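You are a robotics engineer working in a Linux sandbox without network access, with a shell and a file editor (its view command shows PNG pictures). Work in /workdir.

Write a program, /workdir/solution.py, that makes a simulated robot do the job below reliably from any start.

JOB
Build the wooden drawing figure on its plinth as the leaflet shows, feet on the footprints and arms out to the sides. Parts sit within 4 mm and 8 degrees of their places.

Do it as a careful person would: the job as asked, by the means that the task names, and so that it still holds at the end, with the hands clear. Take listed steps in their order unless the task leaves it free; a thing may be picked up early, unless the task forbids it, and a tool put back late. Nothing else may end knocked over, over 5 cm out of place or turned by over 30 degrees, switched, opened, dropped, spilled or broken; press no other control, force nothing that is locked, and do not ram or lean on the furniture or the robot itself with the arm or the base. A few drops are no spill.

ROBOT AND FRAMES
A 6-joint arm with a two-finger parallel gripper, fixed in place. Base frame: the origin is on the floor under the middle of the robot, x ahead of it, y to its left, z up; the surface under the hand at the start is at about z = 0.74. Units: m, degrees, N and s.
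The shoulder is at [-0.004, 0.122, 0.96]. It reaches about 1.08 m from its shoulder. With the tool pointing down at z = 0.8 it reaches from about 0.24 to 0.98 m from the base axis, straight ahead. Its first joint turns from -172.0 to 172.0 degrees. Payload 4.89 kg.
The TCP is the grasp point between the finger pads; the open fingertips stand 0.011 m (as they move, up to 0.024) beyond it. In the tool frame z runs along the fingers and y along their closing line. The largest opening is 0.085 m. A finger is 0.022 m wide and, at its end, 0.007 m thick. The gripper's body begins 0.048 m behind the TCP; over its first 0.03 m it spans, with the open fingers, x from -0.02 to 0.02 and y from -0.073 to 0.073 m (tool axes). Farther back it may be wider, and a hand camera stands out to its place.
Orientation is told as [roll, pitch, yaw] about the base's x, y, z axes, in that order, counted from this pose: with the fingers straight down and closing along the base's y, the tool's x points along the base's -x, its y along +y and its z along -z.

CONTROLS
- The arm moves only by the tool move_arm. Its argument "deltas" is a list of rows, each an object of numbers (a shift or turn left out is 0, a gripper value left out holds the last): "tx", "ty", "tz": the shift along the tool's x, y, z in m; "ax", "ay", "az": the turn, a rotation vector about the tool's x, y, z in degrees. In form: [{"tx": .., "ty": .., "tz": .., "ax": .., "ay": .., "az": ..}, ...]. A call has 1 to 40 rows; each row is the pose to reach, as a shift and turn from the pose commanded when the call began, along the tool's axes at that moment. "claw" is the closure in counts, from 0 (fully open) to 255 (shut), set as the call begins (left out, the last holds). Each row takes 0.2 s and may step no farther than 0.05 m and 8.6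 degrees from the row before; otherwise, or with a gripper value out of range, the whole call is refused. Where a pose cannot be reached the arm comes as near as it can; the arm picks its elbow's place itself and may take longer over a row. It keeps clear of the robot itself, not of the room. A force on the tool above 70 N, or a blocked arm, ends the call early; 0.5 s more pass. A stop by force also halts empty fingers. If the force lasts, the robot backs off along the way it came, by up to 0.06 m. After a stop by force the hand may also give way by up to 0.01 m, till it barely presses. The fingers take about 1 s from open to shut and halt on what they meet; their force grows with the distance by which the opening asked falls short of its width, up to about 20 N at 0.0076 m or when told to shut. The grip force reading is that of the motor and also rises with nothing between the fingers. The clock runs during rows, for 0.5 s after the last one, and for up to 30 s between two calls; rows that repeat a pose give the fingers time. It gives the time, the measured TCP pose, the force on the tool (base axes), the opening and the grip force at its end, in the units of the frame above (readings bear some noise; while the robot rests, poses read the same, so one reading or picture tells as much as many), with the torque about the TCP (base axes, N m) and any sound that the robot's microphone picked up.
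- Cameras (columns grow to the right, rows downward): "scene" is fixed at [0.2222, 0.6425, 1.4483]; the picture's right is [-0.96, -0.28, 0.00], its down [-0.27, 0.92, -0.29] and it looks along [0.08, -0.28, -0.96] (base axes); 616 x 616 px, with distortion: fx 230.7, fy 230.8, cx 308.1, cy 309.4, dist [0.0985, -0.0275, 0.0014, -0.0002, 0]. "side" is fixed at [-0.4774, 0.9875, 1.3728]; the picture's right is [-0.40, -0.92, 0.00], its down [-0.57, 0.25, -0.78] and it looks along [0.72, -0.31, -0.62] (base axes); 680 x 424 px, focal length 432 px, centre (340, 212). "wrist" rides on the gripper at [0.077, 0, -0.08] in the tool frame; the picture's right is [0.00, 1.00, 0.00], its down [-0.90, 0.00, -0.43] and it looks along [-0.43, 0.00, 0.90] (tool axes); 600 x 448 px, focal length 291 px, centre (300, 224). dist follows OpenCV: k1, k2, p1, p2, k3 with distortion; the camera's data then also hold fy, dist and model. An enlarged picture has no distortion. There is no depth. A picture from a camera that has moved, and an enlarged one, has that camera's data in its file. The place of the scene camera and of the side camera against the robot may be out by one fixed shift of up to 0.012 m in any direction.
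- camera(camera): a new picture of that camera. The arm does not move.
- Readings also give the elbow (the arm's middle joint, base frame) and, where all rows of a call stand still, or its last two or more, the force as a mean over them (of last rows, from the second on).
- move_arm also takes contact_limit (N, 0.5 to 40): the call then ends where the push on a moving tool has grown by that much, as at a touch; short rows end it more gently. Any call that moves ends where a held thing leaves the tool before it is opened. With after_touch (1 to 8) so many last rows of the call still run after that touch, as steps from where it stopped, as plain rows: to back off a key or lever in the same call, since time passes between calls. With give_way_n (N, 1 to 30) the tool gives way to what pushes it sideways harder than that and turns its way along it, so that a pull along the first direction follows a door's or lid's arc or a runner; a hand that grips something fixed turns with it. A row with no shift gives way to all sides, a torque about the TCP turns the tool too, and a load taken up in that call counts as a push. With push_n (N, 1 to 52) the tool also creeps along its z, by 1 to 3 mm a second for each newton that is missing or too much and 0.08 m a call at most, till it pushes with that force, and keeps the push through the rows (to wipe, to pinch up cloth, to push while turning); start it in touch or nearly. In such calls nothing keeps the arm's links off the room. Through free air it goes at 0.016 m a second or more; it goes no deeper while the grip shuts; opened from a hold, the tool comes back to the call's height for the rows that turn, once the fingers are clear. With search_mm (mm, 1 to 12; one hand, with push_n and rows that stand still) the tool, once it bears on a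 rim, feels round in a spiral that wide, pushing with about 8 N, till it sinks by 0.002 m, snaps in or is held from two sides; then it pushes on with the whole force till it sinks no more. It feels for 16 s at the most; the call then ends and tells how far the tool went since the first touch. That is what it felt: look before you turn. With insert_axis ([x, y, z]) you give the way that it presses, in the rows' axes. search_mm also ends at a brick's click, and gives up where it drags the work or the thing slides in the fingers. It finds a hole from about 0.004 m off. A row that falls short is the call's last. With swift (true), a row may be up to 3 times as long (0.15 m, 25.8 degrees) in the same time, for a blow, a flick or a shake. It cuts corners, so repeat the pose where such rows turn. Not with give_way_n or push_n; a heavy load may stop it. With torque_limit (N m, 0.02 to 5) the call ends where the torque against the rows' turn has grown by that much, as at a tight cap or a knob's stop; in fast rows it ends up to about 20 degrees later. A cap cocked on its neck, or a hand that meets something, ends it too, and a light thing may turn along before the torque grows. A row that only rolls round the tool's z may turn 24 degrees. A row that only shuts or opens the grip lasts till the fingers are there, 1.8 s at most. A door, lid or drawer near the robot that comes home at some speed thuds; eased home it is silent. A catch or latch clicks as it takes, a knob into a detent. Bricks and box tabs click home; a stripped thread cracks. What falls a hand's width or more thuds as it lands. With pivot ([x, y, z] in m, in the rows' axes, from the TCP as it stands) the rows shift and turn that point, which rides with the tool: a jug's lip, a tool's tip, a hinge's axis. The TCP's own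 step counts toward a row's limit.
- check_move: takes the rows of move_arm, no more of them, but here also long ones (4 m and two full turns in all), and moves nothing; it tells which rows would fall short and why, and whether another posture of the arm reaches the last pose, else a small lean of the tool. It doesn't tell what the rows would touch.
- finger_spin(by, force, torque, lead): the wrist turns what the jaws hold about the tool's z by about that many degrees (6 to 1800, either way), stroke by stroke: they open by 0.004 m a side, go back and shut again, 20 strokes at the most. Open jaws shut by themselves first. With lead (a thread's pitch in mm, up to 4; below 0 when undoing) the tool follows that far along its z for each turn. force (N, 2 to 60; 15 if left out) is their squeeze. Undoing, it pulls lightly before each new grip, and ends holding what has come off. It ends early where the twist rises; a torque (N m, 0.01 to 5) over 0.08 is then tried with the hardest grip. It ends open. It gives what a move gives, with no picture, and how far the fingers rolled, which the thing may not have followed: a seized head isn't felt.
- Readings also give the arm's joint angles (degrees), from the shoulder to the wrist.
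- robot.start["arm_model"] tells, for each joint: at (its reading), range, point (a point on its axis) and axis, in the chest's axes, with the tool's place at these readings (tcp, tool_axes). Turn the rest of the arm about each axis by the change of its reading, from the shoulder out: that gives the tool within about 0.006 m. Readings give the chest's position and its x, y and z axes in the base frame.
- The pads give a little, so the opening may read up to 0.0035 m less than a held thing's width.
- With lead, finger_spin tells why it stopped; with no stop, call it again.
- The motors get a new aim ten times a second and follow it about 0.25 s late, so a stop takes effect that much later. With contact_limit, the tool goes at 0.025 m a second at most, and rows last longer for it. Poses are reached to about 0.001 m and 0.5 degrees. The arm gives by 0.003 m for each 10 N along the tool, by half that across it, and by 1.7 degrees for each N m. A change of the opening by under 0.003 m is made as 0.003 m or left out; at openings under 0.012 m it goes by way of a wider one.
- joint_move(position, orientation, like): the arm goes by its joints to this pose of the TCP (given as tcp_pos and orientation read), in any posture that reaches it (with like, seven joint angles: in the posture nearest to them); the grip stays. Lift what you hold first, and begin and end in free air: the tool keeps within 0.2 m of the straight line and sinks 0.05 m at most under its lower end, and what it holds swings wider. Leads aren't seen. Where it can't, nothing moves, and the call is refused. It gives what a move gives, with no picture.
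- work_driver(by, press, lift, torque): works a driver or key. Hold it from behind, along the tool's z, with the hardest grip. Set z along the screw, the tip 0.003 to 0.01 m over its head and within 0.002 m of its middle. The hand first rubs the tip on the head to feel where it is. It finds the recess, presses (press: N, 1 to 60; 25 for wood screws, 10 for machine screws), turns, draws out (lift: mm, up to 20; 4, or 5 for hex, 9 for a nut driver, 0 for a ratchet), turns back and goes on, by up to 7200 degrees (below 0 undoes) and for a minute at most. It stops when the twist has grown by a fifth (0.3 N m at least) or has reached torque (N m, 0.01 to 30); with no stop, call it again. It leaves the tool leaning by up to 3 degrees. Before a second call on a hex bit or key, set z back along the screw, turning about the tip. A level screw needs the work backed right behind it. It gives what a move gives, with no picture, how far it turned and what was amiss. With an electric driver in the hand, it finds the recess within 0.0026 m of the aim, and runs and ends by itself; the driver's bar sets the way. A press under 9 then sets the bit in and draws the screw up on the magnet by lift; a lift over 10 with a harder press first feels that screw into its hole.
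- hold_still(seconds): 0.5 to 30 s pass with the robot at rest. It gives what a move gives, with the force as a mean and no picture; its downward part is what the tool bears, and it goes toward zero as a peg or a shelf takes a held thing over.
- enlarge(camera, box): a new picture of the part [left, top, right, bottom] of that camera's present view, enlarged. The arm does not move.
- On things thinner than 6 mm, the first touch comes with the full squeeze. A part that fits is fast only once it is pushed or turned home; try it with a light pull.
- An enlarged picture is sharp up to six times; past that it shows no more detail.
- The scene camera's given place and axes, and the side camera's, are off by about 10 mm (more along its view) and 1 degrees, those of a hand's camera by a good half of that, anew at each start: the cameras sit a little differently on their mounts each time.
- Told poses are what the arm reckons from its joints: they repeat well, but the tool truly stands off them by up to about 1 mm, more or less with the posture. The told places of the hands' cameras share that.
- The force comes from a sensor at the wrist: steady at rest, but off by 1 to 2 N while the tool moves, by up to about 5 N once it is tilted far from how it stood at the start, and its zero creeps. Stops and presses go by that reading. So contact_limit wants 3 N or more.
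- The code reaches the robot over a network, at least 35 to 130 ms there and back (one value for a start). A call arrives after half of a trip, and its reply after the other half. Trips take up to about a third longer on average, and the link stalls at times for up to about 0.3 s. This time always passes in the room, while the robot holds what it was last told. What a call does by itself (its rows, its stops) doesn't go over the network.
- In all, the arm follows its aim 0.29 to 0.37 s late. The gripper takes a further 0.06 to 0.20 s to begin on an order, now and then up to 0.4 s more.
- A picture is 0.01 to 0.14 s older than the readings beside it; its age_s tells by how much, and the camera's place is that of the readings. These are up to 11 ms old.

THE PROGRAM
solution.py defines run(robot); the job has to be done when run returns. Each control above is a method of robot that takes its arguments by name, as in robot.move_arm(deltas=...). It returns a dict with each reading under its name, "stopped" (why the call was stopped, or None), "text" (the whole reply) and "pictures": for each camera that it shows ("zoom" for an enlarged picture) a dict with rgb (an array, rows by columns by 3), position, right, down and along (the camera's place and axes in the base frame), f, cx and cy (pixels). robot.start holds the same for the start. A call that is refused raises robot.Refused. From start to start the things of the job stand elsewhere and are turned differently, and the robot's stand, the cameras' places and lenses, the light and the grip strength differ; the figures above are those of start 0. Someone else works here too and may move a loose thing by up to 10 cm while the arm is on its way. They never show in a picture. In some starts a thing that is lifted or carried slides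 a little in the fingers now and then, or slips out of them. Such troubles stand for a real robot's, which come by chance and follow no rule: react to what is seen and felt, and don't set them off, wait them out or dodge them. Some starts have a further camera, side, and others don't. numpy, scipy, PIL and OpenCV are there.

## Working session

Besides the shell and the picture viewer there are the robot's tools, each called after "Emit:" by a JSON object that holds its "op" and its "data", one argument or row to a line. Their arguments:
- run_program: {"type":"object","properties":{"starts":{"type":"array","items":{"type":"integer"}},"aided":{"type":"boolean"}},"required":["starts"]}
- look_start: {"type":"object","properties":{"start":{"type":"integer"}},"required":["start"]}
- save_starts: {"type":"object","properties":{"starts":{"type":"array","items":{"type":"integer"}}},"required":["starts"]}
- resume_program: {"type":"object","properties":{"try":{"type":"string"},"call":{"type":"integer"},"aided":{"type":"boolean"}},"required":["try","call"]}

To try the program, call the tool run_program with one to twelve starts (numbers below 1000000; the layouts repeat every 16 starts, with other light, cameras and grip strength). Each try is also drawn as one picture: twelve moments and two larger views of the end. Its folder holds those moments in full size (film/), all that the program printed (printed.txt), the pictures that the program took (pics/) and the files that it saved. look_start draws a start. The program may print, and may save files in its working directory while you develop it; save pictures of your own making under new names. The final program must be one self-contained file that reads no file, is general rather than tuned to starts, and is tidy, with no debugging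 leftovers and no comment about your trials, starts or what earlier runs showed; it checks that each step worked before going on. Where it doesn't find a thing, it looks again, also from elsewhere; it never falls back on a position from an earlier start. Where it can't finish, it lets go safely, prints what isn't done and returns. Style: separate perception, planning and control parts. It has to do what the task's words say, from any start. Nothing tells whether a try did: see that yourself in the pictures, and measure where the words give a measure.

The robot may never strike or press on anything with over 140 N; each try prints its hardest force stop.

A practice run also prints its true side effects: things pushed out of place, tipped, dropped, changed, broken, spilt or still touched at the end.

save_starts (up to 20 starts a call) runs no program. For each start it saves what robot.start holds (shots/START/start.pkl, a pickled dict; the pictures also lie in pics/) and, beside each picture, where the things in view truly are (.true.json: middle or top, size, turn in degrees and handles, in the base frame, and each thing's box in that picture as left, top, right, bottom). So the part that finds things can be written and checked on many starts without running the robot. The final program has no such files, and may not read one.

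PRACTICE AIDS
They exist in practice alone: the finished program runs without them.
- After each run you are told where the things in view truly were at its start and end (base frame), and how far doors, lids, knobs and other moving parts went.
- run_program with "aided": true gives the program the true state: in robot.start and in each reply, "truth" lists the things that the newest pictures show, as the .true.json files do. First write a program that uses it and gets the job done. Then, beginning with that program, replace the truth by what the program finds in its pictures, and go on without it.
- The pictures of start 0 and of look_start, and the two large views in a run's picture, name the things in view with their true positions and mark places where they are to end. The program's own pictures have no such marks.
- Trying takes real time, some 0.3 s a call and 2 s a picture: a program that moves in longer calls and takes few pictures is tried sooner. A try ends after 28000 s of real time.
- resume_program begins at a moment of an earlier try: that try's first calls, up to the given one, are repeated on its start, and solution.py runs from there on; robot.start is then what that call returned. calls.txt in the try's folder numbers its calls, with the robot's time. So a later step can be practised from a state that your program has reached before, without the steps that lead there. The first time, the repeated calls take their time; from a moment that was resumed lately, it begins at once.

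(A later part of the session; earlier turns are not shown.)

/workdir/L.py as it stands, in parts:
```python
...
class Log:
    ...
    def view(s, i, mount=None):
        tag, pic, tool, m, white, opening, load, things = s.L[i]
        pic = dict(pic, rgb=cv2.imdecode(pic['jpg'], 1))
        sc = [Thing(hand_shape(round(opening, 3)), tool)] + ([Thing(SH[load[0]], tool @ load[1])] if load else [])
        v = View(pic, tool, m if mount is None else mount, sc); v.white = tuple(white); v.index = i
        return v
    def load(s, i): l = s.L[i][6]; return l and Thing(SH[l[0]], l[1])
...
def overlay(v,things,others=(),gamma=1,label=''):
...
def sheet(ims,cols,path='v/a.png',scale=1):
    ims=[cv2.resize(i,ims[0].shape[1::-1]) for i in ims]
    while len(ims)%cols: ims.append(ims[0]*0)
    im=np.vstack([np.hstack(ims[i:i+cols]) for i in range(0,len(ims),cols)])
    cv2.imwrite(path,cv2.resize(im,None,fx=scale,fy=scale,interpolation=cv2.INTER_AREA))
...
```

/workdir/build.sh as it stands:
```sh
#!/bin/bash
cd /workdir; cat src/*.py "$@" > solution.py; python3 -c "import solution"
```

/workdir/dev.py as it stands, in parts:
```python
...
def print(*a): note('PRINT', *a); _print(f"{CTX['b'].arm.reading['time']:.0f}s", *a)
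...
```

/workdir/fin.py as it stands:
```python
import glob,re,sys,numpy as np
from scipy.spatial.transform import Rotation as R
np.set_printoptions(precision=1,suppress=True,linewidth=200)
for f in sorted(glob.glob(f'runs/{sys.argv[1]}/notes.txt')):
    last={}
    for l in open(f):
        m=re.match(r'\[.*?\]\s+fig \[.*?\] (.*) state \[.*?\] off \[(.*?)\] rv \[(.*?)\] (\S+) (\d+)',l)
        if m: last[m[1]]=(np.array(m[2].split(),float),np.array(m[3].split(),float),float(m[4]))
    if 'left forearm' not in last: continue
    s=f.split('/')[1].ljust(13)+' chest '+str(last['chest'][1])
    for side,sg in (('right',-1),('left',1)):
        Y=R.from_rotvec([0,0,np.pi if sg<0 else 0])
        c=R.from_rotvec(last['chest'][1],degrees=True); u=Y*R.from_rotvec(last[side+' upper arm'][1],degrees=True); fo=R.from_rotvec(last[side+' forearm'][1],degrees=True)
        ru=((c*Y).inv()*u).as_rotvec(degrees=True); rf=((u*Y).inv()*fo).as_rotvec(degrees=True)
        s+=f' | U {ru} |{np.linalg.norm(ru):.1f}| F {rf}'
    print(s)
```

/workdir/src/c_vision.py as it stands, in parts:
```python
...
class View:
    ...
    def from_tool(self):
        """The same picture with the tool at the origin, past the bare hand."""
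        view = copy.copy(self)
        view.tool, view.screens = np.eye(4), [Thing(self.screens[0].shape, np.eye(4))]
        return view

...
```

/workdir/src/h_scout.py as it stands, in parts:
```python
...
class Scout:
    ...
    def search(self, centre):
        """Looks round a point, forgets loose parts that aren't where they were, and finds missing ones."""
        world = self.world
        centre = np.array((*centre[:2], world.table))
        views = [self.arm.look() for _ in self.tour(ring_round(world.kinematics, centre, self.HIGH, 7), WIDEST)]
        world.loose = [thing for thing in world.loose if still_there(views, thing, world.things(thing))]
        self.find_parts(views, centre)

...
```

Emit:
{"op": "run_program", "data": {
  "starts": [7],
  "aided": true
}}

```text
start 7: the program ran to its end; ended at 291 s after 182 calls; force stops 2, the hardest at 70 N; side effects: figure shin is still touched; picture: runs/036_start7/film.png
truly, at the start (base frame, m): wooden foot middle [0.097, 0.591, 0.757], turned 54.0 degrees; wooden foot middle [-0.002, 0.761, 0.757], turned -1.0 degrees; wooden shin middle [0.137, 0.791, 0.775], turned 89.0 degrees; wooden shin middle [0.259, 0.536, 0.787], turned 68.0 degrees; wooden thigh middle [0.514, 0.459, 0.779], turned 133.0 degrees; wooden thigh middle [0.441, 0.575, 0.779], turned 135.0 degrees; wooden pelvis middle [0.247, 0.758, 0.767], turned -46.0 degrees; wooden chest middle [-0.017, 0.594, 0.779], turned -38.0 degrees; wooden head middle [0.198, 0.815, 0.76], turned -26.0 degrees; wooden upper arm middle [0.329, 0.678, 0.753], turned -6.0 degrees; wooden upper arm middle [0.424, 0.316, 0.753], turned 51.0 degrees; wooden forearm middle [0.345, 0.46, 0.787], turned -36.0 degrees; wooden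 forearm middle [0.423, 0.477, 0.787], turned -36.0 degrees; peg board middle [0.342, 0.5, 0.751], turned -36.0 degrees; figure plinth middle [0.201, 0.64, 0.755], turned -45.0 degrees; leaflet middle [0.478, 0.775, 0.873], turned -44.0 degrees
truly, at the end (base frame, m): wooden foot middle [0.189, 0.649, 0.777], turned -49.0 degrees; wooden foot middle [0.211, 0.628, 0.777], turned -45.0 degrees; wooden shin middle [0.137, 0.791, 0.775], turned 89.0 degrees; wooden shin middle [0.197, 0.656, 0.837], turned 4.0 degrees; wooden thigh middle [0.514, 0.459, 0.779], turned 133.0 degrees; wooden thigh middle [0.441, 0.575, 0.779], turned 135.0 degrees; wooden pelvis middle [0.247, 0.758, 0.767], turned -46.0 degrees; wooden chest middle [-0.017, 0.594, 0.779], turned -38.0 degrees; wooden head middle [0.198, 0.815, 0.76], turned -26.0 degrees; wooden upper arm middle [0.329, 0.678, 0.753], turned -6.0 degrees; wooden upper arm middle [0.424, 0.316, 0.753], turned 51.0 degrees; wooden forearm middle [0.345, 0.46, 0.787], turned -36.0 degrees; wooden forearm middle [0.423, 0.477, 0.787], turned -36.0 degrees; figure plinth middle [0.201, 0.64, 0.755], turned -45.0 degrees; peg board middle [0.342, 0.5, 0.751], turned -36.0 degrees; leaflet middle [0.478, 0.775, 0.873], turned -44.0 degrees
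foot push 4 [-0.9 -2.5 12.1] 0.0 [] None
foot push 7 [-1.6 -4.2 18.9] 0.0 [] None
foot push 10 [-2.2 -5.8 25.3] -0.1 [] None
foot push 13 [-2.7 -6.2 28.9] -1.4 [] None
foot push 15 [-0.8 -2.   2.7] -3.4 [] stopped in row 2: the force on the tool passed its limit at 70 N (the readings are from after the stop); the commanded pose is now the measured one
foot pull 0 [ 0.1 -0.4 -0.1] -1.5 [] None
foot pull 2 [-1.8  0.9 -1.1] 0.0 [] None
foot pull 4 [-0.4  0.1  0. ] 2.8 [] None
foot pull 6 [ 0.2 -0.   0.1] 4.8 [] None
held [-0.17 -0.04 -3.53] rv [-0.23 -0.68  0.08] True
foot push 4 [-2.  -2.9 11.3] -0.1 [] None
foot push 7 [-2.8 -4.6 18. ] -0.1 [] None
foot push 10 [-3.4 -6.4 24.5] -0.2 [] None
foot push 13 [-3.5 -7.3 28.8] -1.7 [] None
foot push 15 [-1.9 -2.2  3.1] -3.4 [] stopped in row 2: the force on the tool passed its limit at 70 N (the readings are from after the stop); the commanded pose is now the measured one
foot pull 0 [-0.3 -0.   0.2] -1.6 [] None
foot pull 2 [-0.2 -0.2 -0. ] 0.5 [] None
foot pull 4 [-0.6 -0.1 -0.5] 2.3 [] None
foot pull 6 [-0.   0.1  0. ] 4.3 [] None
held [-1.06 -0.11 -1.85] rv [-0.26 -0.01 -0.05] True
shin push 4 [-0.4 -2.1  7.1] -0.6 [] None
shin push 7 [-1.  -3.3 12.6] -0.6 [] None
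shin push 10 [-0.5 -2.8 18.8] -0.7 [] None
shin push 13 [-1.7 -4.6 25. ] -1.0 [] None
shin push 15 [-1.6 -1.6 29.9] -13.0 [] None
shin pull 0 [ 0.3 -0.3  0.5] -11.6 [] None
shin pull 2 [0.2 0.4 0.1] 0.7 [] None
shin pull 4 [ 0.4  0.6 -0.1] 2.7 [] None
shin pull 6 [0.8 0.4 0. ] 5.4 [] None
held [ 2.84 -0.75  3.24] rv [ -1.14 -11.18   0.1 ] False
```

```bash
cd /workdir && ./build.sh dev.py
```

```text
(no output)
```

Emit:
{"op": "run_program", "data": {
  "starts": [144,145,146,147,148]
}}

```text
start 144: the program ran to its end; ended at 774 s after 416 calls; force stops 0; side effects: none; picture: runs/037_start144/film.png
truly, at the start (base frame, m): wooden foot middle [0.062, 0.823, 0.757], turned 27.0 degrees; wooden foot middle [0.13, 0.91, 0.757], turned -178.0 degrees; wooden shin middle [0.084, 0.873, 0.775], turned -123.0 degrees; wooden shin middle [0.199, 0.608, 0.787], turned -76.0 degrees; wooden thigh middle [0.4, 0.642, 0.779], turned -162.0 degrees; wooden thigh middle [0.24, 0.49, 0.779], turned 38.0 degrees; wooden pelvis middle [0.248, 0.759, 0.767], turned 171.0 degrees; wooden chest middle [-0.161, 0.838, 0.779], turned -64.0 degrees; wooden head middle [0.264, 0.634, 0.772], turned -129.0 degrees; wooden upper arm middle [0.497, 0.592, 0.753], turned -64.0 degrees; wooden upper arm middle [0.148, 0.547, 0.753], turned 3.0 degrees; wooden forearm middle [0.295, 0.531, 0.787], turned -40.0 degrees; wooden forearm middle [0.374, 0.542, 0.787], turned -40.0 degrees; peg board middle [0.294, 0.57, 0.751], turned -40.0 degrees; figure plinth middle [0.131, 0.71, 0.755], turned -45.0 degrees
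truly, at the end (base frame, m): wooden foot middle [0.119, 0.719, 0.777], turned -46.0 degrees; wooden foot middle [0.14, 0.698, 0.777], turned -44.0 degrees; wooden shin middle [0.147, 0.706, 0.818], turned 147.0 degrees; wooden shin middle [0.126, 0.726, 0.818], turned -121.0 degrees; wooden thigh middle [0.126, 0.727, 0.882], turned 93.0 degrees; wooden thigh middle [0.147, 0.706, 0.882], turned 8.0 degrees; wooden pelvis middle [0.136, 0.716, 0.938], turned -45.0 degrees; wooden chest middle [0.137, 0.716, 0.993], turned -46.0 degrees; wooden head middle [0.137, 0.716, 1.042], turned 111.0 degrees; wooden upper arm middle [0.094, 0.761, 1.002], turned 133.0 degrees; wooden upper arm middle [0.18, 0.672, 1.002], turned -45.0 degrees; wooden forearm middle [0.201, 0.651, 1.036], turned 135.0 degrees; wooden forearm middle [0.073, 0.783, 1.036], turned -45.0 degrees; peg board middle [0.294, 0.57, 0.751], turned -40.0 degrees
774s The figure is built.

start 145: the program ran to its end; ended at 762 s after 410 calls; force stops 0; side effects: none; picture: runs/037_start145/film.png
truly, at the start (base frame, m): wooden foot middle [0.713, 0.417, 0.757], turned 109.0 degrees; wooden foot middle [0.737, 0.546, 0.757], turned 167.0 degrees; wooden shin middle [0.432, 0.407, 0.775], turned -39.0 degrees; wooden shin middle [0.475, 0.149, 0.775], turned -59.0 degrees; wooden thigh middle [0.713, 0.325, 0.779], turned -107.0 degrees; wooden thigh middle [0.489, 0.423, 0.779], turned 122.0 degrees; wooden pelvis middle [0.569, 0.583, 0.767], turned -26.0 degrees; wooden chest middle [0.379, 0.486, 0.779], turned 125.0 degrees; wooden head middle [0.731, 0.263, 0.76], turned -99.0 degrees; wooden upper arm middle [0.409, 0.66, 0.753], turned -171.0 degrees; wooden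 upper arm middle [0.498, 0.211, 0.753], turned -38.0 degrees; wooden forearm middle [0.588, 0.249, 0.787], turned -90.0 degrees; wooden forearm middle [0.647, 0.195, 0.787], turned -90.0 degrees; figure plinth middle [0.595, 0.46, 0.755], turned -90.0 degrees; peg board middle [0.618, 0.275, 0.751], turned -90.0 degrees
truly, at the end (base frame, m): wooden foot middle [0.593, 0.445, 0.777], turned -89.0 degrees; wooden foot middle [0.592, 0.475, 0.777], turned -91.0 degrees; wooden shin middle [0.603, 0.445, 0.818], turned 80.0 degrees; wooden shin middle [0.602, 0.475, 0.818], turned -135.0 degrees; wooden thigh middle [0.603, 0.446, 0.882], turned -47.0 degrees; wooden thigh middle [0.602, 0.475, 0.882], turned -28.0 degrees; wooden pelvis middle [0.603, 0.46, 0.938], turned 91.0 degrees; wooden chest middle [0.603, 0.46, 0.993], turned -90.0 degrees; wooden head middle [0.603, 0.46, 1.042], turned -130.0 degrees; wooden upper arm middle [0.603, 0.521, 1.002], turned 90.0 degrees; wooden upper arm middle [0.603, 0.398, 1.002], turned -90.0 degrees; wooden forearm middle [0.603, 0.368, 1.036], turned -90.0 degrees; wooden forearm middle [0.603, 0.552, 1.036], turned 90.0 degrees; peg board middle [0.618, 0.275, 0.751], turned -90.0 degrees
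762s The figure is built.

start 146: the program ran to its end; ended at 757 s after 415 calls; force stops 0; side effects: none; picture: runs/037_start146/film.png
truly, at the start (base frame, m): wooden foot middle [0.041, 0.722, 0.757], turned 25.0 degrees; wooden foot middle [0.096, 0.747, 0.757], turned 64.0 degrees; wooden shin middle [0.372, 0.806, 0.775], turned 144.0 degrees; wooden shin middle [0.447, 0.433, 0.775], turned -38.0 degrees; wooden thigh middle [0.53, 0.609, 0.779], turned -170.0 degrees; wooden thigh middle [0.395, 0.732, 0.779], turned 119.0 degrees; wooden pelvis middle [0.094, 0.646, 0.767], turned -162.0 degrees; wooden chest middle [0.252, 0.865, 0.779], turned 96.0 degrees; wooden head middle [0.387, 0.503, 0.76], turned 23.0 degrees; wooden upper arm middle [0.472, 0.704, 0.753], turned 29.0 degrees; wooden upper arm middle [0.233, 0.54, 0.753], turned 172.0 degrees; wooden forearm middle [0.435, 0.547, 0.787], turned -45.0 degrees; wooden forearm middle [0.515, 0.552, 0.787], turned -45.0 degrees; peg board middle [0.438, 0.586, 0.751], turned -45.0 degrees; figure plinth middle [0.272, 0.71, 0.755], turned -45.0 degrees
truly, at the end (base frame, m): wooden foot middle [0.281, 0.698, 0.777], turned -45.0 degrees; wooden foot middle [0.26, 0.72, 0.777], turned -45.0 degrees; wooden shin middle [0.288, 0.705, 0.818], turned 115.0 degrees; wooden shin middle [0.267, 0.727, 0.818], turned -57.0 degrees; wooden thigh middle [0.267, 0.727, 0.882], turned 25.0 degrees; wooden thigh middle [0.288, 0.705, 0.882], turned -61.0 degrees; wooden pelvis middle [0.278, 0.716, 0.938], turned -47.0 degrees; wooden chest middle [0.278, 0.716, 0.993], turned 135.0 degrees; wooden head middle [0.278, 0.716, 1.042], turned 127.0 degrees; wooden upper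 arm middle [0.322, 0.673, 1.002], turned -44.0 degrees; wooden upper arm middle [0.234, 0.759, 1.002], turned 136.0 degrees; wooden forearm middle [0.212, 0.78, 1.036], turned 135.0 degrees; wooden forearm middle [0.344, 0.651, 1.036], turned 135.0 degrees
757s The figure is built.

start 147: the program ran to its end; ended at 984 s after 524 calls; force stops 0; side effects: none; picture: runs/037_start147/film.png
truly, at the start (base frame, m): wooden foot middle [0.122, 0.868, 0.757], turned 88.0 degrees; wooden foot middle [-0.072, 0.751, 0.757], turned 177.0 degrees; wooden shin middle [0.18, 0.785, 0.775], turned 0.0 degrees; wooden shin middle [0.193, 0.832, 0.775], turned 141.0 degrees; wooden thigh middle [0.228, 0.402, 0.779], turned -126.0 degrees; wooden thigh middle [0.205, 0.438, 0.779], turned -64.0 degrees; wooden pelvis middle [0.018, 0.613, 0.767], turned -36.0 degrees; wooden chest middle [-0.08, 0.924, 0.779], turned 148.0 degrees; wooden head middle [0.391, 0.443, 0.76], turned 88.0 degrees; wooden upper arm middle [0.211, 0.502, 0.753], turned -136.0 degrees; wooden upper arm middle [0.123, 0.532, 0.753], turned -56.0 degrees; wooden forearm middle [0.294, 0.568, 0.787], turned -53.0 degrees; wooden forearm middle [0.373, 0.561, 0.787], turned -53.0 degrees; peg board middle [0.302, 0.606, 0.751], turned -53.0 degrees
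truly, at the end (base frame, m): wooden foot middle [0.14, 0.699, 0.777], turned -45.0 degrees; wooden foot middle [0.119, 0.72, 0.777], turned -45.0 degrees; wooden shin middle [0.147, 0.705, 0.818], turned -75.0 degrees; wooden shin middle [0.126, 0.727, 0.818], turned 53.0 degrees; wooden thigh middle [0.126, 0.728, 0.882], turned -96.0 degrees; wooden thigh middle [0.146, 0.705, 0.882], turned -124.0 degrees; wooden pelvis middle [0.136, 0.716, 0.938], turned 131.0 degrees; wooden chest middle [0.137, 0.716, 0.993], turned -44.0 degrees; wooden head middle [0.136, 0.717, 1.042], turned 102.0 degrees; wooden upper arm middle [0.093, 0.76, 1.002], turned 135.0 degrees; wooden upper arm middle [0.18, 0.673, 1.002], turned -45.0 degrees; wooden forearm middle [0.202, 0.651, 1.036], turned -45.0 degrees; wooden forearm middle [0.071, 0.781, 1.036], turned -45.0 degrees
482s Trouble: the head is not where it was.
630s The right upper arm has slid in the fingers.
690s The right upper arm has slid in the fingers.
751s The right upper arm has slid in the fingers.
984s The figure is built.

start 148: the program ran to its end; ended at 789 s after 430 calls; force stops 0; side effects: none; picture: runs/037_start148/film.png
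truly, at the start (base frame, m): wooden foot middle [0.14, 0.651, 0.757], turned 31.0 degrees; wooden foot middle [0.088, 0.613, 0.757], turned 173.0 degrees; wooden shin middle [0.219, 0.468, 0.775], turned -97.0 degrees; wooden shin middle [0.507, 0.37, 0.775], turned 55.0 degrees; wooden thigh middle [0.171, 0.54, 0.779], turned 177.0 degrees; wooden thigh middle [0.57, 0.411, 0.779], turned 115.0 degrees; wooden pelvis middle [-0.006, 0.727, 0.767], turned -125.0 degrees; wooden chest middle [0.156, 0.832, 0.779], turned -115.0 degrees; wooden head middle [0.422, 0.351, 0.76], turned -99.0 degrees; wooden upper arm middle [0.292, 0.798, 0.753], turned 12.0 degrees; wooden upper arm middle [0.333, 0.452, 0.753], turned -133.0 degrees; wooden forearm middle [0.452, 0.492, 0.787], turned -41.0 degrees; wooden forearm middle [0.531, 0.503, 0.787], turned -41.0 degrees
truly, at the end (base frame, m): wooden foot middle [0.281, 0.628, 0.777], turned -45.0 degrees; wooden foot middle [0.26, 0.649, 0.777], turned -45.0 degrees; wooden shin middle [0.288, 0.635, 0.818], turned -157.0 degrees; wooden shin middle [0.267, 0.656, 0.818], turned -154.0 degrees; wooden thigh middle [0.288, 0.635, 0.882], turned 132.0 degrees; wooden thigh middle [0.267, 0.656, 0.882], turned -95.0 degrees; wooden pelvis middle [0.278, 0.646, 0.938], turned -46.0 degrees; wooden chest middle [0.278, 0.646, 0.993], turned -46.0 degrees; wooden head middle [0.278, 0.646, 1.042], turned -130.0 degrees; wooden upper arm middle [0.321, 0.602, 1.002], turned -46.0 degrees; wooden upper arm middle [0.235, 0.69, 1.002], turned 135.0 degrees; wooden forearm middle [0.342, 0.58, 1.036], turned 136.0 degrees; wooden forearm middle [0.213, 0.712, 1.036], turned -46.0 degrees; figure plinth middle [0.272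, 0.64, 0.755], turned -45.0 degrees
789s The figure is built.
```

```bash
cd /workdir && python3 fin.py '037*'; grep -n "=====\|STOP\|INSERT\|PRINT\|held\|SLID\|locate\|grip" runs/037_start147/notes.txt | awk -F'[][|]' '$2>590 && $2<830' | cut -c1-200
```

```text
037_start144  chest [ 0.2 -0.  -1.1] | U [-1.4  6.5 -1.4] |6.8| F [-1.1 -0.1 -2. ] | U [0.2 5.7 1.5] |5.9| F [0.5 0.8 2.1]
037_start145  chest [ 0.2  0.3 -0.2] | U [0.6 6.2 0.4] |6.3| F [ 0.5 -0.4 -2. ] | U [-2.1  6.3  0.8] |6.7| F [ 2.1 -0.   1.6]
037_start146  chest [ 0.3 -0.2  0. ] | U [-0.4  5.6  1.2] |5.8| F [-0.2 -0.7 -2.8] | U [0.2 6.  1.5] |6.2| F [0.4 0.5 2.7]
037_start147  chest [0.1 0.  0.4] | U [-0.1  6.  -1. ] |6.1| F [ 0.3 -0.3 -2.4] | U [-0.2  6.4 -0.3] |6.4| F [0.4 0.2 2. ]
037_start148  chest [ 0.  -0.1 -0.5] | U [0.  5.9 0.2] |5.9| F [ 0.1 -0.4 -3.3] | U [0.5 6.4 0.5] |6.4| F [-0.1  0.3  4.9]
114:[593|161] ===== right upper arm [0.12 0.53 0.75] cost 0.40 lean 0 -> 0 w 0.016100000000000003 to [0.11 0.74 0.99]
115:[600|163]   locate [161, 162] upper arm [ 0.13 -0.13 -0.18] [ 0.03 -0.33  0.1 ] 0.93 0.97
116:[602|165]   locate [161, 162, 164] upper arm [ 0.03 -0.01 -0.08] [ 0.   -0.01  0.02] 0.95 0.96
117:[608|165]   grip True 0.0156 0.0161 F [-0.57 -1.02 -0.64]
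120:[630|168]   SLID 167 [0.38 0.02 0.03] rv [-0.52 -6.59 -0.01] 0.85 132
121:[630|168] PRINT The right upper arm has slid in the fingers.
122:[645|169]   held 168 [-0.21 -0.08  0.38] rv [0.33 0.15 0.1 ] 0.88 131
124:[655|169] ===== right upper arm [0.21 0.5  0.75] cost 0.40 lean 0 -> 0 w 0.016100000000000003 to [0.11 0.74 0.99]
125:[662|171]   locate [169, 170] upper arm [-0.2   0.14 -0.59] [-0.02 -0.12 -0.  ] 0.91 0.91
126:[665|173]   locate [169, 170, 172] upper arm [-0.09  0.06  0.08] [-0.    0.   -0.07] 0.85 0.85
127:[670|173]   grip True 0.0156 0.0161 F [ 0.   -0.97  0.3 ]
130:[690|176]   SLID 175 [ 0.14 -0.23  0.5 ] rv [-9.36 -6.33 -0.86] 0.82 134
131:[690|176] PRINT The right upper arm has slid in the fingers.
132:[700|177]   SLID 176 [-0.1  -0.37 -1.62] rv [-0.16 -5.43 -1.28] 0.52 134
134:[710|177] ===== right upper arm [-0.05  0.7   0.75] cost 0.41 lean 0 -> 0 w 0.016100000000000003 to [0.11 0.74 0.99]
135:[720|179]   locate [177, 178] upper arm [-0.16 -0.16  0.38] [ 0.03 -0.35  0.16] 0.93 0.97
136:[723|181]   locate [177, 178, 180] upper arm [ 0.01  0.05 -0.09] [ 0.   -0.01  0.02] 0.89 0.92
137:[728|181]   grip True 0.0156 0.0161 F [-0.1  -0.73 -0.49]
140:[751|184]   SLID 183 [ 0.14  0.07 -0.36] rv [11.2  -0.61  0.48] 0.86 134
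141:[751|184] PRINT The right upper arm has slid in the fingers.
142:[760|185]   held 184 [-0.15  0.05  0.05] rv [-0.7  -0.01  0.16] 0.86 133
144:[770|185] ===== right upper arm [0.17 0.54 0.75] cost 0.40 lean 0 -> 0 w 0.016100000000000003 to [0.11 0.74 0.99]
145:[776|187]   locate [185, 186] upper arm [-3.98 -0.04 -0.54] [-0.03 -0.23  0.37] 0.87 0.79
146:[780|189]   locate [185, 186, 188] upper arm [-0.1  -0.02  0.06] [-0.   -0.01 -0.02] 0.85 0.96
147:[785|189]   grip True 0.016 0.0161 F [ 0.46 -1.11  0.53]
150:[802|192]   held 191 [-0.18  0.09 -0.19] rv [ 0.17 -0.12 -0.25] 0.84 141
151:[806|192]   INSERT err [-0.53 -0.3  -0.3 ] dF tool [-0.48 -0.32 -0.81]
156:[813|194] ===== left upper arm [-0.03  0.78  0.75] cost 4.32 lean 30 -> 26 w 0.016100000000000003 to [0.16 0.69 0.99]
157:[822|196]   locate [194, 195] upper arm [ 0.32 -0.54  0.36] [-0.1  -0.21 -0.18] 0.96 0.93
158:[825|198]   locate [194, 195, 197] upper arm [-0.04  0.02  0.  ] [-0.   -0.01 -0.02] 0.96 0.96
```

```bash
cd /workdir && cat > q.py <<'E'
from L import *
g=Log('037_start147')
ims=[]
for i in (167,168,175,176,183,184):
    v=g.view(i); l=g.load(i)
    ims.append(overlay(v.from_tool(),[l],label=i))
sheet(ims,3,scale=.8)
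E
python3 q.py
```

```text
(no output)
```

View /workdir/v/a.png

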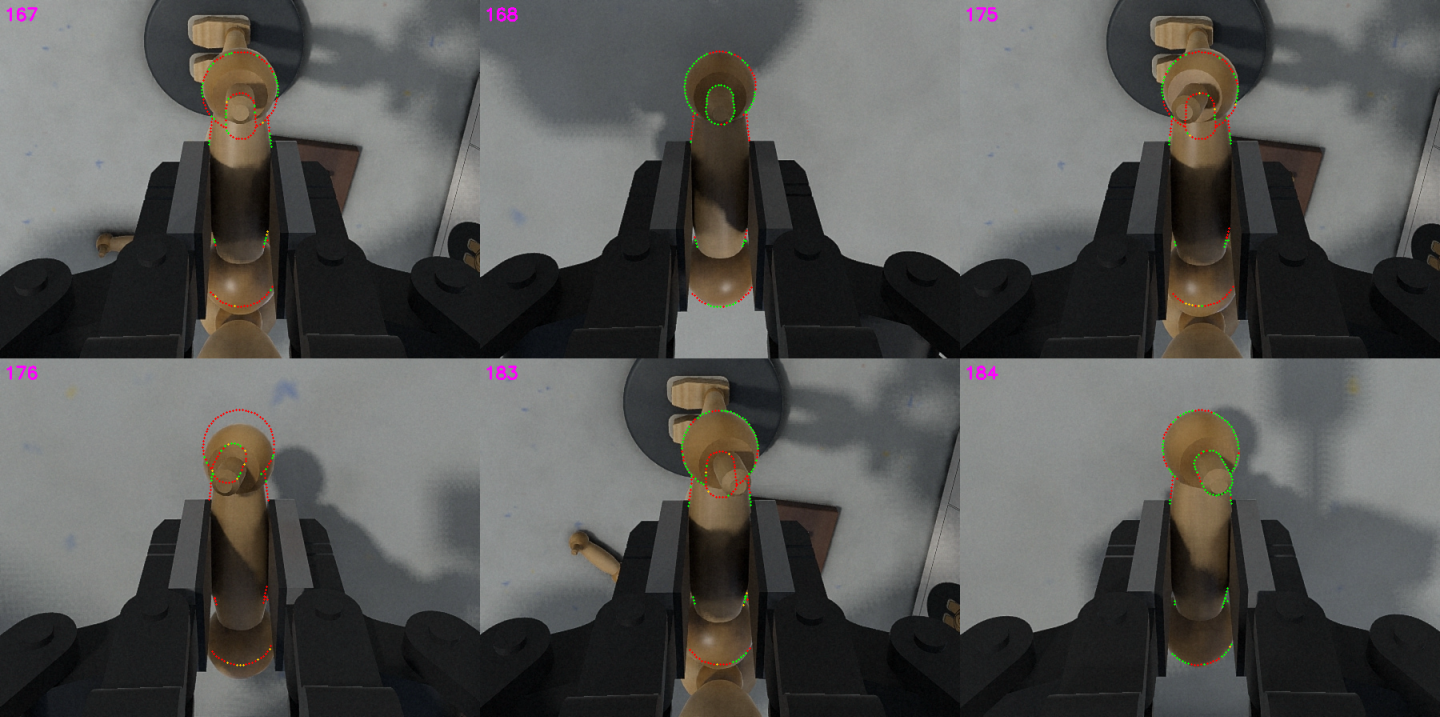

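```bash
cd /workdir && cat > e11.py <<'E'
import glob,re
from collections import Counter
import numpy as np
C=Counter();S=Counter();O=Counter();Zs=Counter()
for f in sorted(glob.glob('runs/02[1-9]*/notes.txt')+glob.glob('runs/0[34]*/notes.txt')):
    if f.split('/')[1][:3] in('024','025','029','030','032','033','036'): continue
    ev=[]
    for l in open(f):
        if '=====' in l:
            cur=l.split('=====')[1].split('[')[0].strip().replace('right ','').replace('left ','').replace('stage ','')
        if 'grip True' in l: C[cur]+=1
        m=re.search(r'(held|SLID) \d+ \[(.*?)\] rv \[(.*?)\]',l)
        if m:
            p=np.array([float(x) for x in m.group(2).split()]); r=np.array([float(x) for x in m.group(3).split()])
            if m.group(1)=='SLID': S[cur]+=1; ev.append(f'{cur} S {p.round(1)} {r.round(0)}')
            elif abs(p[2])>1.4: Zs[cur]+=1; ev.append(f'{cur} z{p[2]:.1f}')
        if 'slipped out' in l: O[cur]+=1; ev.append(cur+' OUT')
    print(f.split('/')[1][9:],'|'.join(ev))
for k in C: print(k,C[k],S[k],Zs[k],O[k])
E
python3 e11.py | sed 's/  */ /g'
```

```text
112 shin OUT
118 chest OUT|forearm OUT
122 
124 upper arm OUT|forearm OUT|forearm OUT|forearm OUT
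113 upper arm S [-0.8 0.3 -0.2] [-0. 11. 0.]
115 thigh OUT|upper arm S [-0.4 0.2 -4.2] [-7. -0. -1.]
116 
140 foot OUT|foot S [-1.2 0.3 1.8] [ 0. -2. 0.]|head S [-0.3 1. -0.3] [-1. -0. 0.]|head S [ 0.1 0.7 -1.2] [-4. 1. 0.]|forearm S [-0.1 -0.1 -2.5] [-0. 5. 1.]|forearm S [-0.1 0.2 -0.1] [-1. -0. -0.]
114 upper arm S [-0.1 0.1 -1.8] [ 8. -1. 1.]|upper arm S [-0.2 -0.1 -0.7] [-1. -3. -0.]|upper arm OUT|upper arm S [-0.6 0.4 0.9] [-0. -3. 0.]
117 
119 
120 
121 
123 
125 foot OUT|shin z-2.4|thigh OUT|upper arm S [-0.2 0.5 -0.5] [14. -2. -1.]
126 
127 shin OUT|shin S [0.4 0.1 0.5] [-0. -3. 0.]|upper arm S [-0. -0.4 -0.1] [-14. -2. -0.]|upper arm S [-0.1 0.2 0.1] [ 6. -0. 0.]|forearm S [-0. -0.1 -4.5] [ 0. -2. -0.]
134 foot OUT
128 thigh z-2.8
129 
130 thigh S [-0.1 -0.2 -5. ] [-1. -1. -0.]|thigh S [ 0. -0.1 -3.4] [-0. 1. -0.]|upper arm S [-0.1 0.1 -1.7] [-6. -1. 1.]|upper arm OUT|forearm OUT
131 
138 thigh OUT|upper arm OUT|upper arm OUT|foot S [-0.3 0. -2.8] [-0. 1. -0.]|foot S [-0.2 0.4 4.2] [2. 1. 0.]|foot OUT|foot S [0.4 0.6 2.4] [ 0. 4. -1.]
132 
133 thigh OUT
150 
154 foot S [-0.3 0.1 1.9] [ 0. -3. 0.]|foot S [-0.2 0.2 1.6] [ 0. -4. -0.]|foot S [-0.6 -0. 2.1] [-0. -4. 0.]|upper arm OUT|upper arm S [-0.2 -0.7 1.2] [ 0. -7. 0.]|forearm OUT
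156 foot S [0.6 0.4 4.2] [-1. -1. -1.]|foot S [ 0.5 -0.2 -1.4] [1. 3. 0.]|forearm S [-0.3 -0.5 -0.6] [-0. -3. -1.]|forearm S [-0.2 -0.1 -0.8] [ 1. -3. 0.]
135 chest z3.8
136 shin OUT|upper arm S [0.1 0.8 0.2] [16. -1. -0.]|upper arm OUT
166 upper arm OUT|forearm S [-0.2 0.7 -4.6] [ 0. 3. -0.]
170 head S [-0.1 1.4 -3.5] [-0. -4. 0.]
172 
137 shin OUT|thigh OUT|upper arm S [-0.1 -0.5 -0.9] [-10. -1. -1.]
139 
141 upper arm S [ 0.1 0.5 -0.7] [15. 1. -1.]
142 
143 upper arm OUT|upper arm S [-0.2 -0.1 -1.6] [-9. -0. -1.]|forearm OUT|forearm S [-0.1 -0.1 3.8] [ 1. 2. -0.]
144 
145 
146 
147 upper arm S [0.4 0. 0. ] [-1. -7. -0.]|upper arm S [ 0.1 -0.2 0.5] [-9. -6. -1.]|upper arm S [-0.1 -0.4 -1.6] [-0. -5. -1.]|upper arm S [ 0.1 0.1 -0.4] [11. -1. 0.]
148 
foot 131 9 0 4
shin 100 1 1 4
thigh 104 2 1 5
pelvis 47 0 0 0
chest 52 0 1 1
head 48 3 0 0
upper arm 127 18 0 9
forearm 111 7 0 7
```

Emit:
{"op": "run_program", "data": {
  "starts": [149,151,152,153,155]
}}

```text
start 149: the program ran to its end; ended at 995 s after 524 calls; force stops 0; side effects: none; picture: runs/038_start149/film.png
truly, at the start (base frame, m): wooden foot middle [0.328, 0.806, 0.757], turned 57.0 degrees; wooden foot middle [0.195, 0.568, 0.757], turned 75.0 degrees; wooden shin middle [0.462, 0.74, 0.775], turned 66.0 degrees; wooden shin middle [0.607, 0.556, 0.775], turned -137.0 degrees; wooden thigh middle [0.307, 0.522, 0.779], turned 118.0 degrees; wooden thigh middle [0.492, 0.414, 0.779], turned -73.0 degrees; wooden pelvis middle [0.396, 0.755, 0.767], turned -149.0 degrees; wooden chest middle [0.193, 0.931, 0.779], turned -5.0 degrees; wooden head middle [0.113, 0.839, 0.76], turned 20.0 degrees; wooden upper arm middle [0.088, 0.662, 0.753], turned -168.0 degrees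; wooden upper arm middle [0.324, 0.423, 0.753], turned -140.0 degrees; wooden forearm middle [0.452, 0.551, 0.787], turned -42.0 degrees; wooden forearm middle [0.531, 0.56, 0.787], turned -42.0 degrees; figure plinth middle [0.272, 0.71, 0.755], turned -45.0 degrees
truly, at the end (base frame, m): wooden foot middle [0.26, 0.719, 0.777], turned -45.0 degrees; wooden foot middle [0.281, 0.698, 0.777], turned -45.0 degrees; wooden shin middle [0.288, 0.705, 0.818], turned 154.0 degrees; wooden shin middle [0.267, 0.726, 0.818], turned -1.0 degrees; wooden thigh middle [0.288, 0.705, 0.882], turned 163.0 degrees; wooden thigh middle [0.267, 0.726, 0.882], turned 92.0 degrees; wooden pelvis middle [0.277, 0.716, 0.938], turned -45.0 degrees; wooden chest middle [0.277, 0.716, 0.993], turned -45.0 degrees; wooden head middle [0.277, 0.716, 1.042], turned 110.0 degrees; wooden upper arm middle [0.234, 0.76, 1.002], turned 135.0 degrees; wooden upper arm middle [0.321, 0.673, 1.002], turned -45.0 degrees; wooden forearm middle [0.342, 0.651, 1.036], turned -45.0 degrees; wooden forearm middle [0.212, 0.781, 1.036], turned 135.0 degrees
604s The right upper arm has slid in the fingers.
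694s Trouble: the upper arm slipped out of the fingers.
995s The figure is built.

start 151: the program ran to its end; ended at 1566 s after 770 calls; force stops 0; side effects: none; picture: runs/038_start151/film.png
truly, at the start (base frame, m): wooden foot middle [0.097, 0.591, 0.757], turned 54.0 degrees; wooden foot middle [-0.002, 0.761, 0.757], turned -1.0 degrees; wooden shin middle [0.137, 0.791, 0.775], turned 89.0 degrees; wooden shin middle [0.259, 0.536, 0.787], turned 68.0 degrees; wooden thigh middle [0.514, 0.459, 0.779], turned 133.0 degrees; wooden thigh middle [0.441, 0.575, 0.779], turned 135.0 degrees; wooden pelvis middle [0.247, 0.758, 0.767], turned -46.0 degrees; wooden chest middle [-0.017, 0.594, 0.779], turned -38.0 degrees; wooden head middle [0.198, 0.815, 0.76], turned -26.0 degrees; wooden upper arm middle [0.329, 0.678, 0.753], turned -6.0 degrees; wooden upper arm middle [0.424, 0.316, 0.753], turned 51.0 degrees; wooden forearm middle [0.345, 0.46, 0.787], turned -36.0 degrees; wooden forearm middle [0.423, 0.477, 0.787], turned -36.0 degrees; peg board middle [0.342, 0.5, 0.751], turned -36.0 degrees
truly, at the end (base frame, m): wooden foot middle [0.189, 0.648, 0.777], turned -45.0 degrees; wooden foot middle [0.211, 0.628, 0.777], turned -44.0 degrees; wooden shin middle [0.218, 0.635, 0.818], turned -147.0 degrees; wooden shin middle [0.196, 0.655, 0.818], turned -173.0 degrees; wooden thigh middle [0.196, 0.655, 0.882], turned -16.0 degrees; wooden thigh middle [0.218, 0.635, 0.882], turned -44.0 degrees; wooden pelvis middle [0.208, 0.645, 0.938], turned -42.0 degrees; wooden chest middle [0.208, 0.646, 0.993], turned -45.0 degrees; wooden head middle [0.208, 0.646, 1.042], turned 59.0 degrees; wooden upper arm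 middle [0.252, 0.603, 1.002], turned -43.0 degrees; wooden upper arm middle [0.163, 0.688, 1.002], turned 137.0 degrees; wooden forearm middle [0.274, 0.582, 1.036], turned -46.0 degrees; wooden forearm middle [0.141, 0.709, 1.036], turned 136.0 degrees; peg board middle [0.342, 0.5, 0.751], turned -36.0 degrees; figure plinth middle [0.201, 0.64, 0.755], turned -45.0 degrees
197s Trouble: the foot is not where it was.
392s Trouble: the shin slipped out of the fingers.
795s Trouble: the head slipped out of the fingers.
870s Trouble: the part can't be taken as planned.
1416s The right forearm has slid in the fingers.
1565s The figure is built.

start 152: the program ran to its end; ended at 744 s after 411 calls; force stops 0; side effects: none; picture: runs/038_start152/film.png
truly, at the start (base frame, m): wooden foot middle [0.613, 0.681, 0.757], turned 5.0 degrees; wooden foot middle [0.788, 0.486, 0.757], turned 164.0 degrees; wooden shin middle [0.748, 0.344, 0.775], turned -89.0 degrees; wooden shin middle [0.478, 0.49, 0.775], turned -129.0 degrees; wooden thigh middle [0.77, 0.248, 0.779], turned -141.0 degrees; wooden thigh middle [0.652, 0.083, 0.779], turned 38.0 degrees; wooden pelvis middle [0.536, 0.351, 0.767], turned 63.0 degrees; wooden chest middle [0.398, 0.623, 0.779], turned -166.0 degrees; wooden head middle [0.679, 0.255, 0.772], turned 130.0 degrees; wooden upper arm middle [0.464, 0.423, 0.753], turned 15.0 degrees; wooden upper arm middle [0.591, 0.606, 0.753], turned 41.0 degrees; wooden forearm middle [0.635, 0.199, 0.787], turned -92.0 degrees; wooden forearm middle [0.693, 0.143, 0.787], turned -92.0 degrees
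truly, at the end (base frame, m): wooden foot middle [0.643, 0.475, 0.777], turned -91.0 degrees; wooden foot middle [0.643, 0.445, 0.777], turned -90.0 degrees; wooden shin middle [0.653, 0.475, 0.818], turned 31.0 degrees; wooden shin middle [0.652, 0.445, 0.818], turned -24.0 degrees; wooden thigh middle [0.653, 0.476, 0.882], turned 159.0 degrees; wooden thigh middle [0.653, 0.445, 0.882], turned -82.0 degrees; wooden pelvis middle [0.653, 0.46, 0.938], turned 89.0 degrees; wooden chest middle [0.653, 0.46, 0.993], turned -90.0 degrees; wooden head middle [0.653, 0.46, 1.042], turned -139.0 degrees; wooden upper arm middle [0.653, 0.521, 1.002], turned 89.0 degrees; wooden upper arm middle [0.653, 0.398, 1.002], turned -90.0 degrees; wooden forearm middle [0.654, 0.552, 1.036], turned 90.0 degrees; wooden forearm middle [0.653, 0.367, 1.036], turned 90.0 degrees
744s The figure is built.

start 153: the program ran to its end; ended at 773 s after 411 calls; force stops 0; side effects: none; picture: runs/038_start153/film.png
truly, at the start (base frame, m): wooden foot middle [0.134, 0.927, 0.757], turned -108.0 degrees; wooden foot middle [0.07, 0.813, 0.757], turned 119.0 degrees; wooden shin middle [0.188, 0.624, 0.775], turned 57.0 degrees; wooden shin middle [0.237, 0.842, 0.775], turned -76.0 degrees; wooden thigh middle [0.344, 0.48, 0.779], turned 169.0 degrees; wooden thigh middle [0.172, 0.542, 0.779], turned 1.0 degrees; wooden pelvis middle [0.044, 0.674, 0.767], turned -108.0 degrees; wooden chest middle [-0.031, 0.875, 0.779], turned 15.0 degrees; wooden head middle [0.104, 0.641, 0.76], turned -12.0 degrees; wooden upper arm middle [0.423, 0.675, 0.753], turned -80.0 degrees; wooden upper arm middle [0.129, 0.481, 0.753], turned -134.0 degrees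; wooden forearm middle [0.329, 0.582, 0.787], turned -45.0 degrees; wooden forearm middle [0.409, 0.587, 0.787], turned -45.0 degrees; figure plinth middle [0.166, 0.746, 0.755], turned -45.0 degrees; peg board middle [0.332, 0.622, 0.751], turned -45.0 degrees
truly, at the end (base frame, m): wooden foot middle [0.176, 0.734, 0.777], turned -44.0 degrees; wooden foot middle [0.154, 0.755, 0.777], turned -45.0 degrees; wooden shin middle [0.161, 0.762, 0.818], turned -152.0 degrees; wooden shin middle [0.183, 0.741, 0.818], turned 119.0 degrees; wooden thigh middle [0.161, 0.762, 0.882], turned -70.0 degrees; wooden thigh middle [0.183, 0.741, 0.882], turned 61.0 degrees; wooden pelvis middle [0.172, 0.752, 0.938], turned 136.0 degrees; wooden chest middle [0.172, 0.752, 0.993], turned 135.0 degrees; wooden head middle [0.172, 0.752, 1.042], turned -148.0 degrees; wooden upper arm middle [0.216, 0.708, 1.002], turned -44.0 degrees; wooden upper arm middle [0.129, 0.795, 1.002], turned 136.0 degrees; wooden forearm middle [0.107, 0.816, 1.036], turned 135.0 degrees; wooden forearm middle [0.238, 0.687, 1.036], turned 136.0 degrees
773s The figure is built.

start 155: the program ran to its end; ended at 933 s after 484 calls; force stops 0; side effects: none; picture: runs/038_start155/film.png
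truly, at the start (base frame, m): wooden foot middle [0.111, 0.561, 0.757], turned -144.0 degrees; wooden foot middle [-0.088, 0.901, 0.757], turned 135.0 degrees; wooden shin middle [0.263, 0.409, 0.775], turned 1.0 degrees; wooden shin middle [0.292, 0.752, 0.775], turned 7.0 degrees; wooden thigh middle [0.312, 0.439, 0.779], turned -117.0 degrees; wooden thigh middle [0.244, 0.459, 0.779], turned -174.0 degrees; wooden pelvis middle [0.088, 0.852, 0.767], turned 106.0 degrees; wooden chest middle [-0.058, 0.708, 0.779], turned 84.0 degrees; wooden head middle [0.456, 0.572, 0.76], turned 125.0 degrees; wooden upper arm middle [0.006, 0.664, 0.753], turned 33.0 degrees; wooden upper arm middle [0.187, 0.55, 0.753], turned -145.0 degrees; wooden forearm middle [0.309, 0.542, 0.787], turned -47.0 degrees; wooden forearm middle [0.389, 0.545, 0.787], turned -47.0 degrees; figure plinth middle [0.131, 0.71, 0.755], turned -45.0 degrees
truly, at the end (base frame, m): wooden foot middle [0.119, 0.72, 0.777], turned -45.0 degrees; wooden foot middle [0.14, 0.698, 0.777], turned -45.0 degrees; wooden shin middle [0.147, 0.706, 0.818], turned 60.0 degrees; wooden shin middle [0.125, 0.727, 0.818], turned -115.0 degrees; wooden thigh middle [0.126, 0.727, 0.882], turned -147.0 degrees; wooden thigh middle [0.147, 0.705, 0.882], turned -98.0 degrees; wooden pelvis middle [0.136, 0.716, 0.938], turned -46.0 degrees; wooden chest middle [0.136, 0.716, 0.993], turned 135.0 degrees; wooden head middle [0.136, 0.717, 1.042], turned 29.0 degrees; wooden upper arm middle [0.18, 0.673, 1.002], turned -45.0 degrees; wooden upper arm middle [0.093, 0.761, 1.002], turned 133.0 degrees; wooden forearm middle [0.201, 0.651, 1.037], turned 134.0 degrees; wooden forearm middle [0.072, 0.783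, 1.036], turned 135.0 degrees
620s Trouble: the upper arm slipped out of the fingers.
794s The right forearm has slid in the fingers.
932s The figure is built.
```

```bash
cd /workdir; python3 fin.py '038*'; grep -n "=====\|STOP\|PRINT\|SLID\|OTHERW\|ident\|found\|TIGHT" runs/038_start151/notes.txt | awk -F'[][|]' '$2>520' | cut -c1-190
```

```text
038_start149  chest [ 0.2 -0.1 -0. ] | U [-0.9  6.3 -0.8] |6.4| F [-0.7 -0.1 -2.2] | U [0.5 6.4 0.6] |6.4| F [-0.4  0.1  0.7]
038_start151  chest [ 0.4 -0.5  0.1] | U [0.1 6.2 1.6] |6.4| F [-0.3 -0.3 -5.4] | U [0.1 6.1 2.3] |6.5| F [ 0.6  0.4 -1.8]
038_start152  chest [-0.   0.1  0.1] | U [-2.   6.7 -1.9] |7.2| F [-1.3  0.1 -0.9] | U [0.6 5.9 0.8] |6.0| F [-0.2  0.2  2.6]
038_start153  chest [ 0.1 -0.1 -0.8] | U [-0.7  5.6  1. ] |5.7| F [-0.4 -0.7 -4.2] | U [-0.6  6.4  2.4] |6.8| F [0.8 0.  2.3]
038_start155  chest [ 0.  -0.4 -0.1] | U [-0.5  5.5 -2.3] |6.0| F [ 0.2 -0.5  1.8] | U [-0.7  6.1  1. ] |6.3| F [1.5 0.6 2.8]
94:[532|150]   SLID 149 [ 0.16 -1.1   2.2 ] rv [-13.42   3.42   0.42] 0.94 112
95:[539|150]   STOP stopped in row 14: the force on the tool changed by as much  [] 0.0168 [ 97.  787.8 803.2] [-0.32 -0.27  1.26]
97:[543|150] ===== left shin [0.08 0.78 0.77] cost 0.05 lean 0 -> 0 w 0.0183 to [0.22 0.64 0.79]
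98:[543|150]   TIGHT [-11.  26.] -10.6 [141.05 795.11 831.07]
103:[574|156]   TIGHT [16.  7.] 7.1 [218.39 636.01 878.79]
108:[592|159] ===== right thigh [0.52 0.46 0.78] cost 0.01 lean 0 -> 0 w 0.024 to [0.2  0.66 0.85]
117:[635|168] ===== left thigh [0.44 0.58 0.78] cost 0.13 lean 0 -> 0 w 0.024 to [0.22 0.63 0.85]
122:[670|174]   TIGHT [14.  2.] 2.3 [218.65 635.79 942.07]
127:[689|177] ===== pelvis [0.25 0.76 0.76] cost 0.13 lean 0 -> 0 w 0.032600000000000004 to [0.21 0.65 0.91]
137:[728|186] ===== chest [-0.01  0.59  0.77] cost 0.02 lean 0 -> 0 w 0.0332 to [0.21 0.65 0.96]
146:[768|195] ===== head [0.2  0.81 0.76] cost 1.77 lean 10 -> 9 w 0.0293 to [0.21 0.65 1.02]
150:[795|199]   STOP stopped in row 11: the held thing left the tool; the command ['heard: thud'] 0.0 [168.9 832.6 897.9] [ 0.2 -0.8  0. ]
151:[795|199] PRINT Trouble: the head slipped out of the fingers.
157:[860|219] ident [213, 215, 218] [0.19 0.87] head~:0.44
158:[860|219] ident [214, 216, 217] [-0.24  1.02] head:0.08
159:[860|219] found ['head~']
160:[860|219] found []
161:[860|219] ===== stage head [0.18 0.87 0.76] cost 8.16 lean 30 -> 30 w 0.04 to [0.11 0.8  0.75]
163:[870|221] PRINT Trouble: the part can't be taken as planned.
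167:[912|232] found []
168:[912|232]   TIGHT [38.  8.] 7.8 [264.52 816.59 797.7 ]
174:[1031|249] ident [246, 247, 248] [0.14 0.87] head~:0.47
175:[1031|249] found ['head~']
176:[1031|249] found []
182:[1143|269] ident [264, 266, 268] [0.14 0.79] head~:0.44
183:[1143|269] ident [263, 265, 267] [-0.29  1.  ] head~:0.11
184:[1143|269] found ['head~']
185:[1143|269] found []
186:[1143|269] ===== stage head [0.15 0.79 0.75] cost 5.61 lean 45 -> 35 w 0.0293 to [0.1  0.78 0.74]
191:[1194|273]   STOP stopped in row 13: the force on the tool changed by as much  [] 0.0284 [ 87.8 787.2 777.4] [-0.8 -1.4  3.9]
193:[1198|273] ===== head [0.1  0.79 0.76] cost 3.08 lean 30 -> 29 w 0.0293 to [0.21 0.65 1.02]
203:[1242|282] ===== right upper arm [0.43 0.32 0.75] cost 0.34 lean 0 -> 0 w 0.016100000000000003 to [0.18 0.67 0.99]
215:[1298|291] ===== left upper arm [0.38 0.62 0.75] cost 0.42 lean 0 -> 1 w 0.016100000000000003 to [0.23 0.62 0.99]
237:[1368|304] ===== right forearm [0.43 0.48 0.78] cost 0.18 lean 0 -> 6 w 0.009000000000000001 to [0.14 0.71 1.  ]
245:[1416|311]   SLID 310 [-0.56 -0.12  0.4 ] rv [0.15 2.8  0.41] 0.88 74
246:[1416|311] PRINT The right forearm has slid in the fingers.
249:[1447|312] ===== right forearm [0.02 0.66 0.77] cost 0.13 lean 0 -> 5 w 0.009000000000000001 to [0.14 0.71 1.  ]
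265:[1500|321] ===== left forearm [0.35 0.46 0.78] cost 0.14 lean 0 -> 5 w 0.009000000000000001 to [0.27 0.59 1.01]
289:[1565|333] PRINT The figure is built.
```

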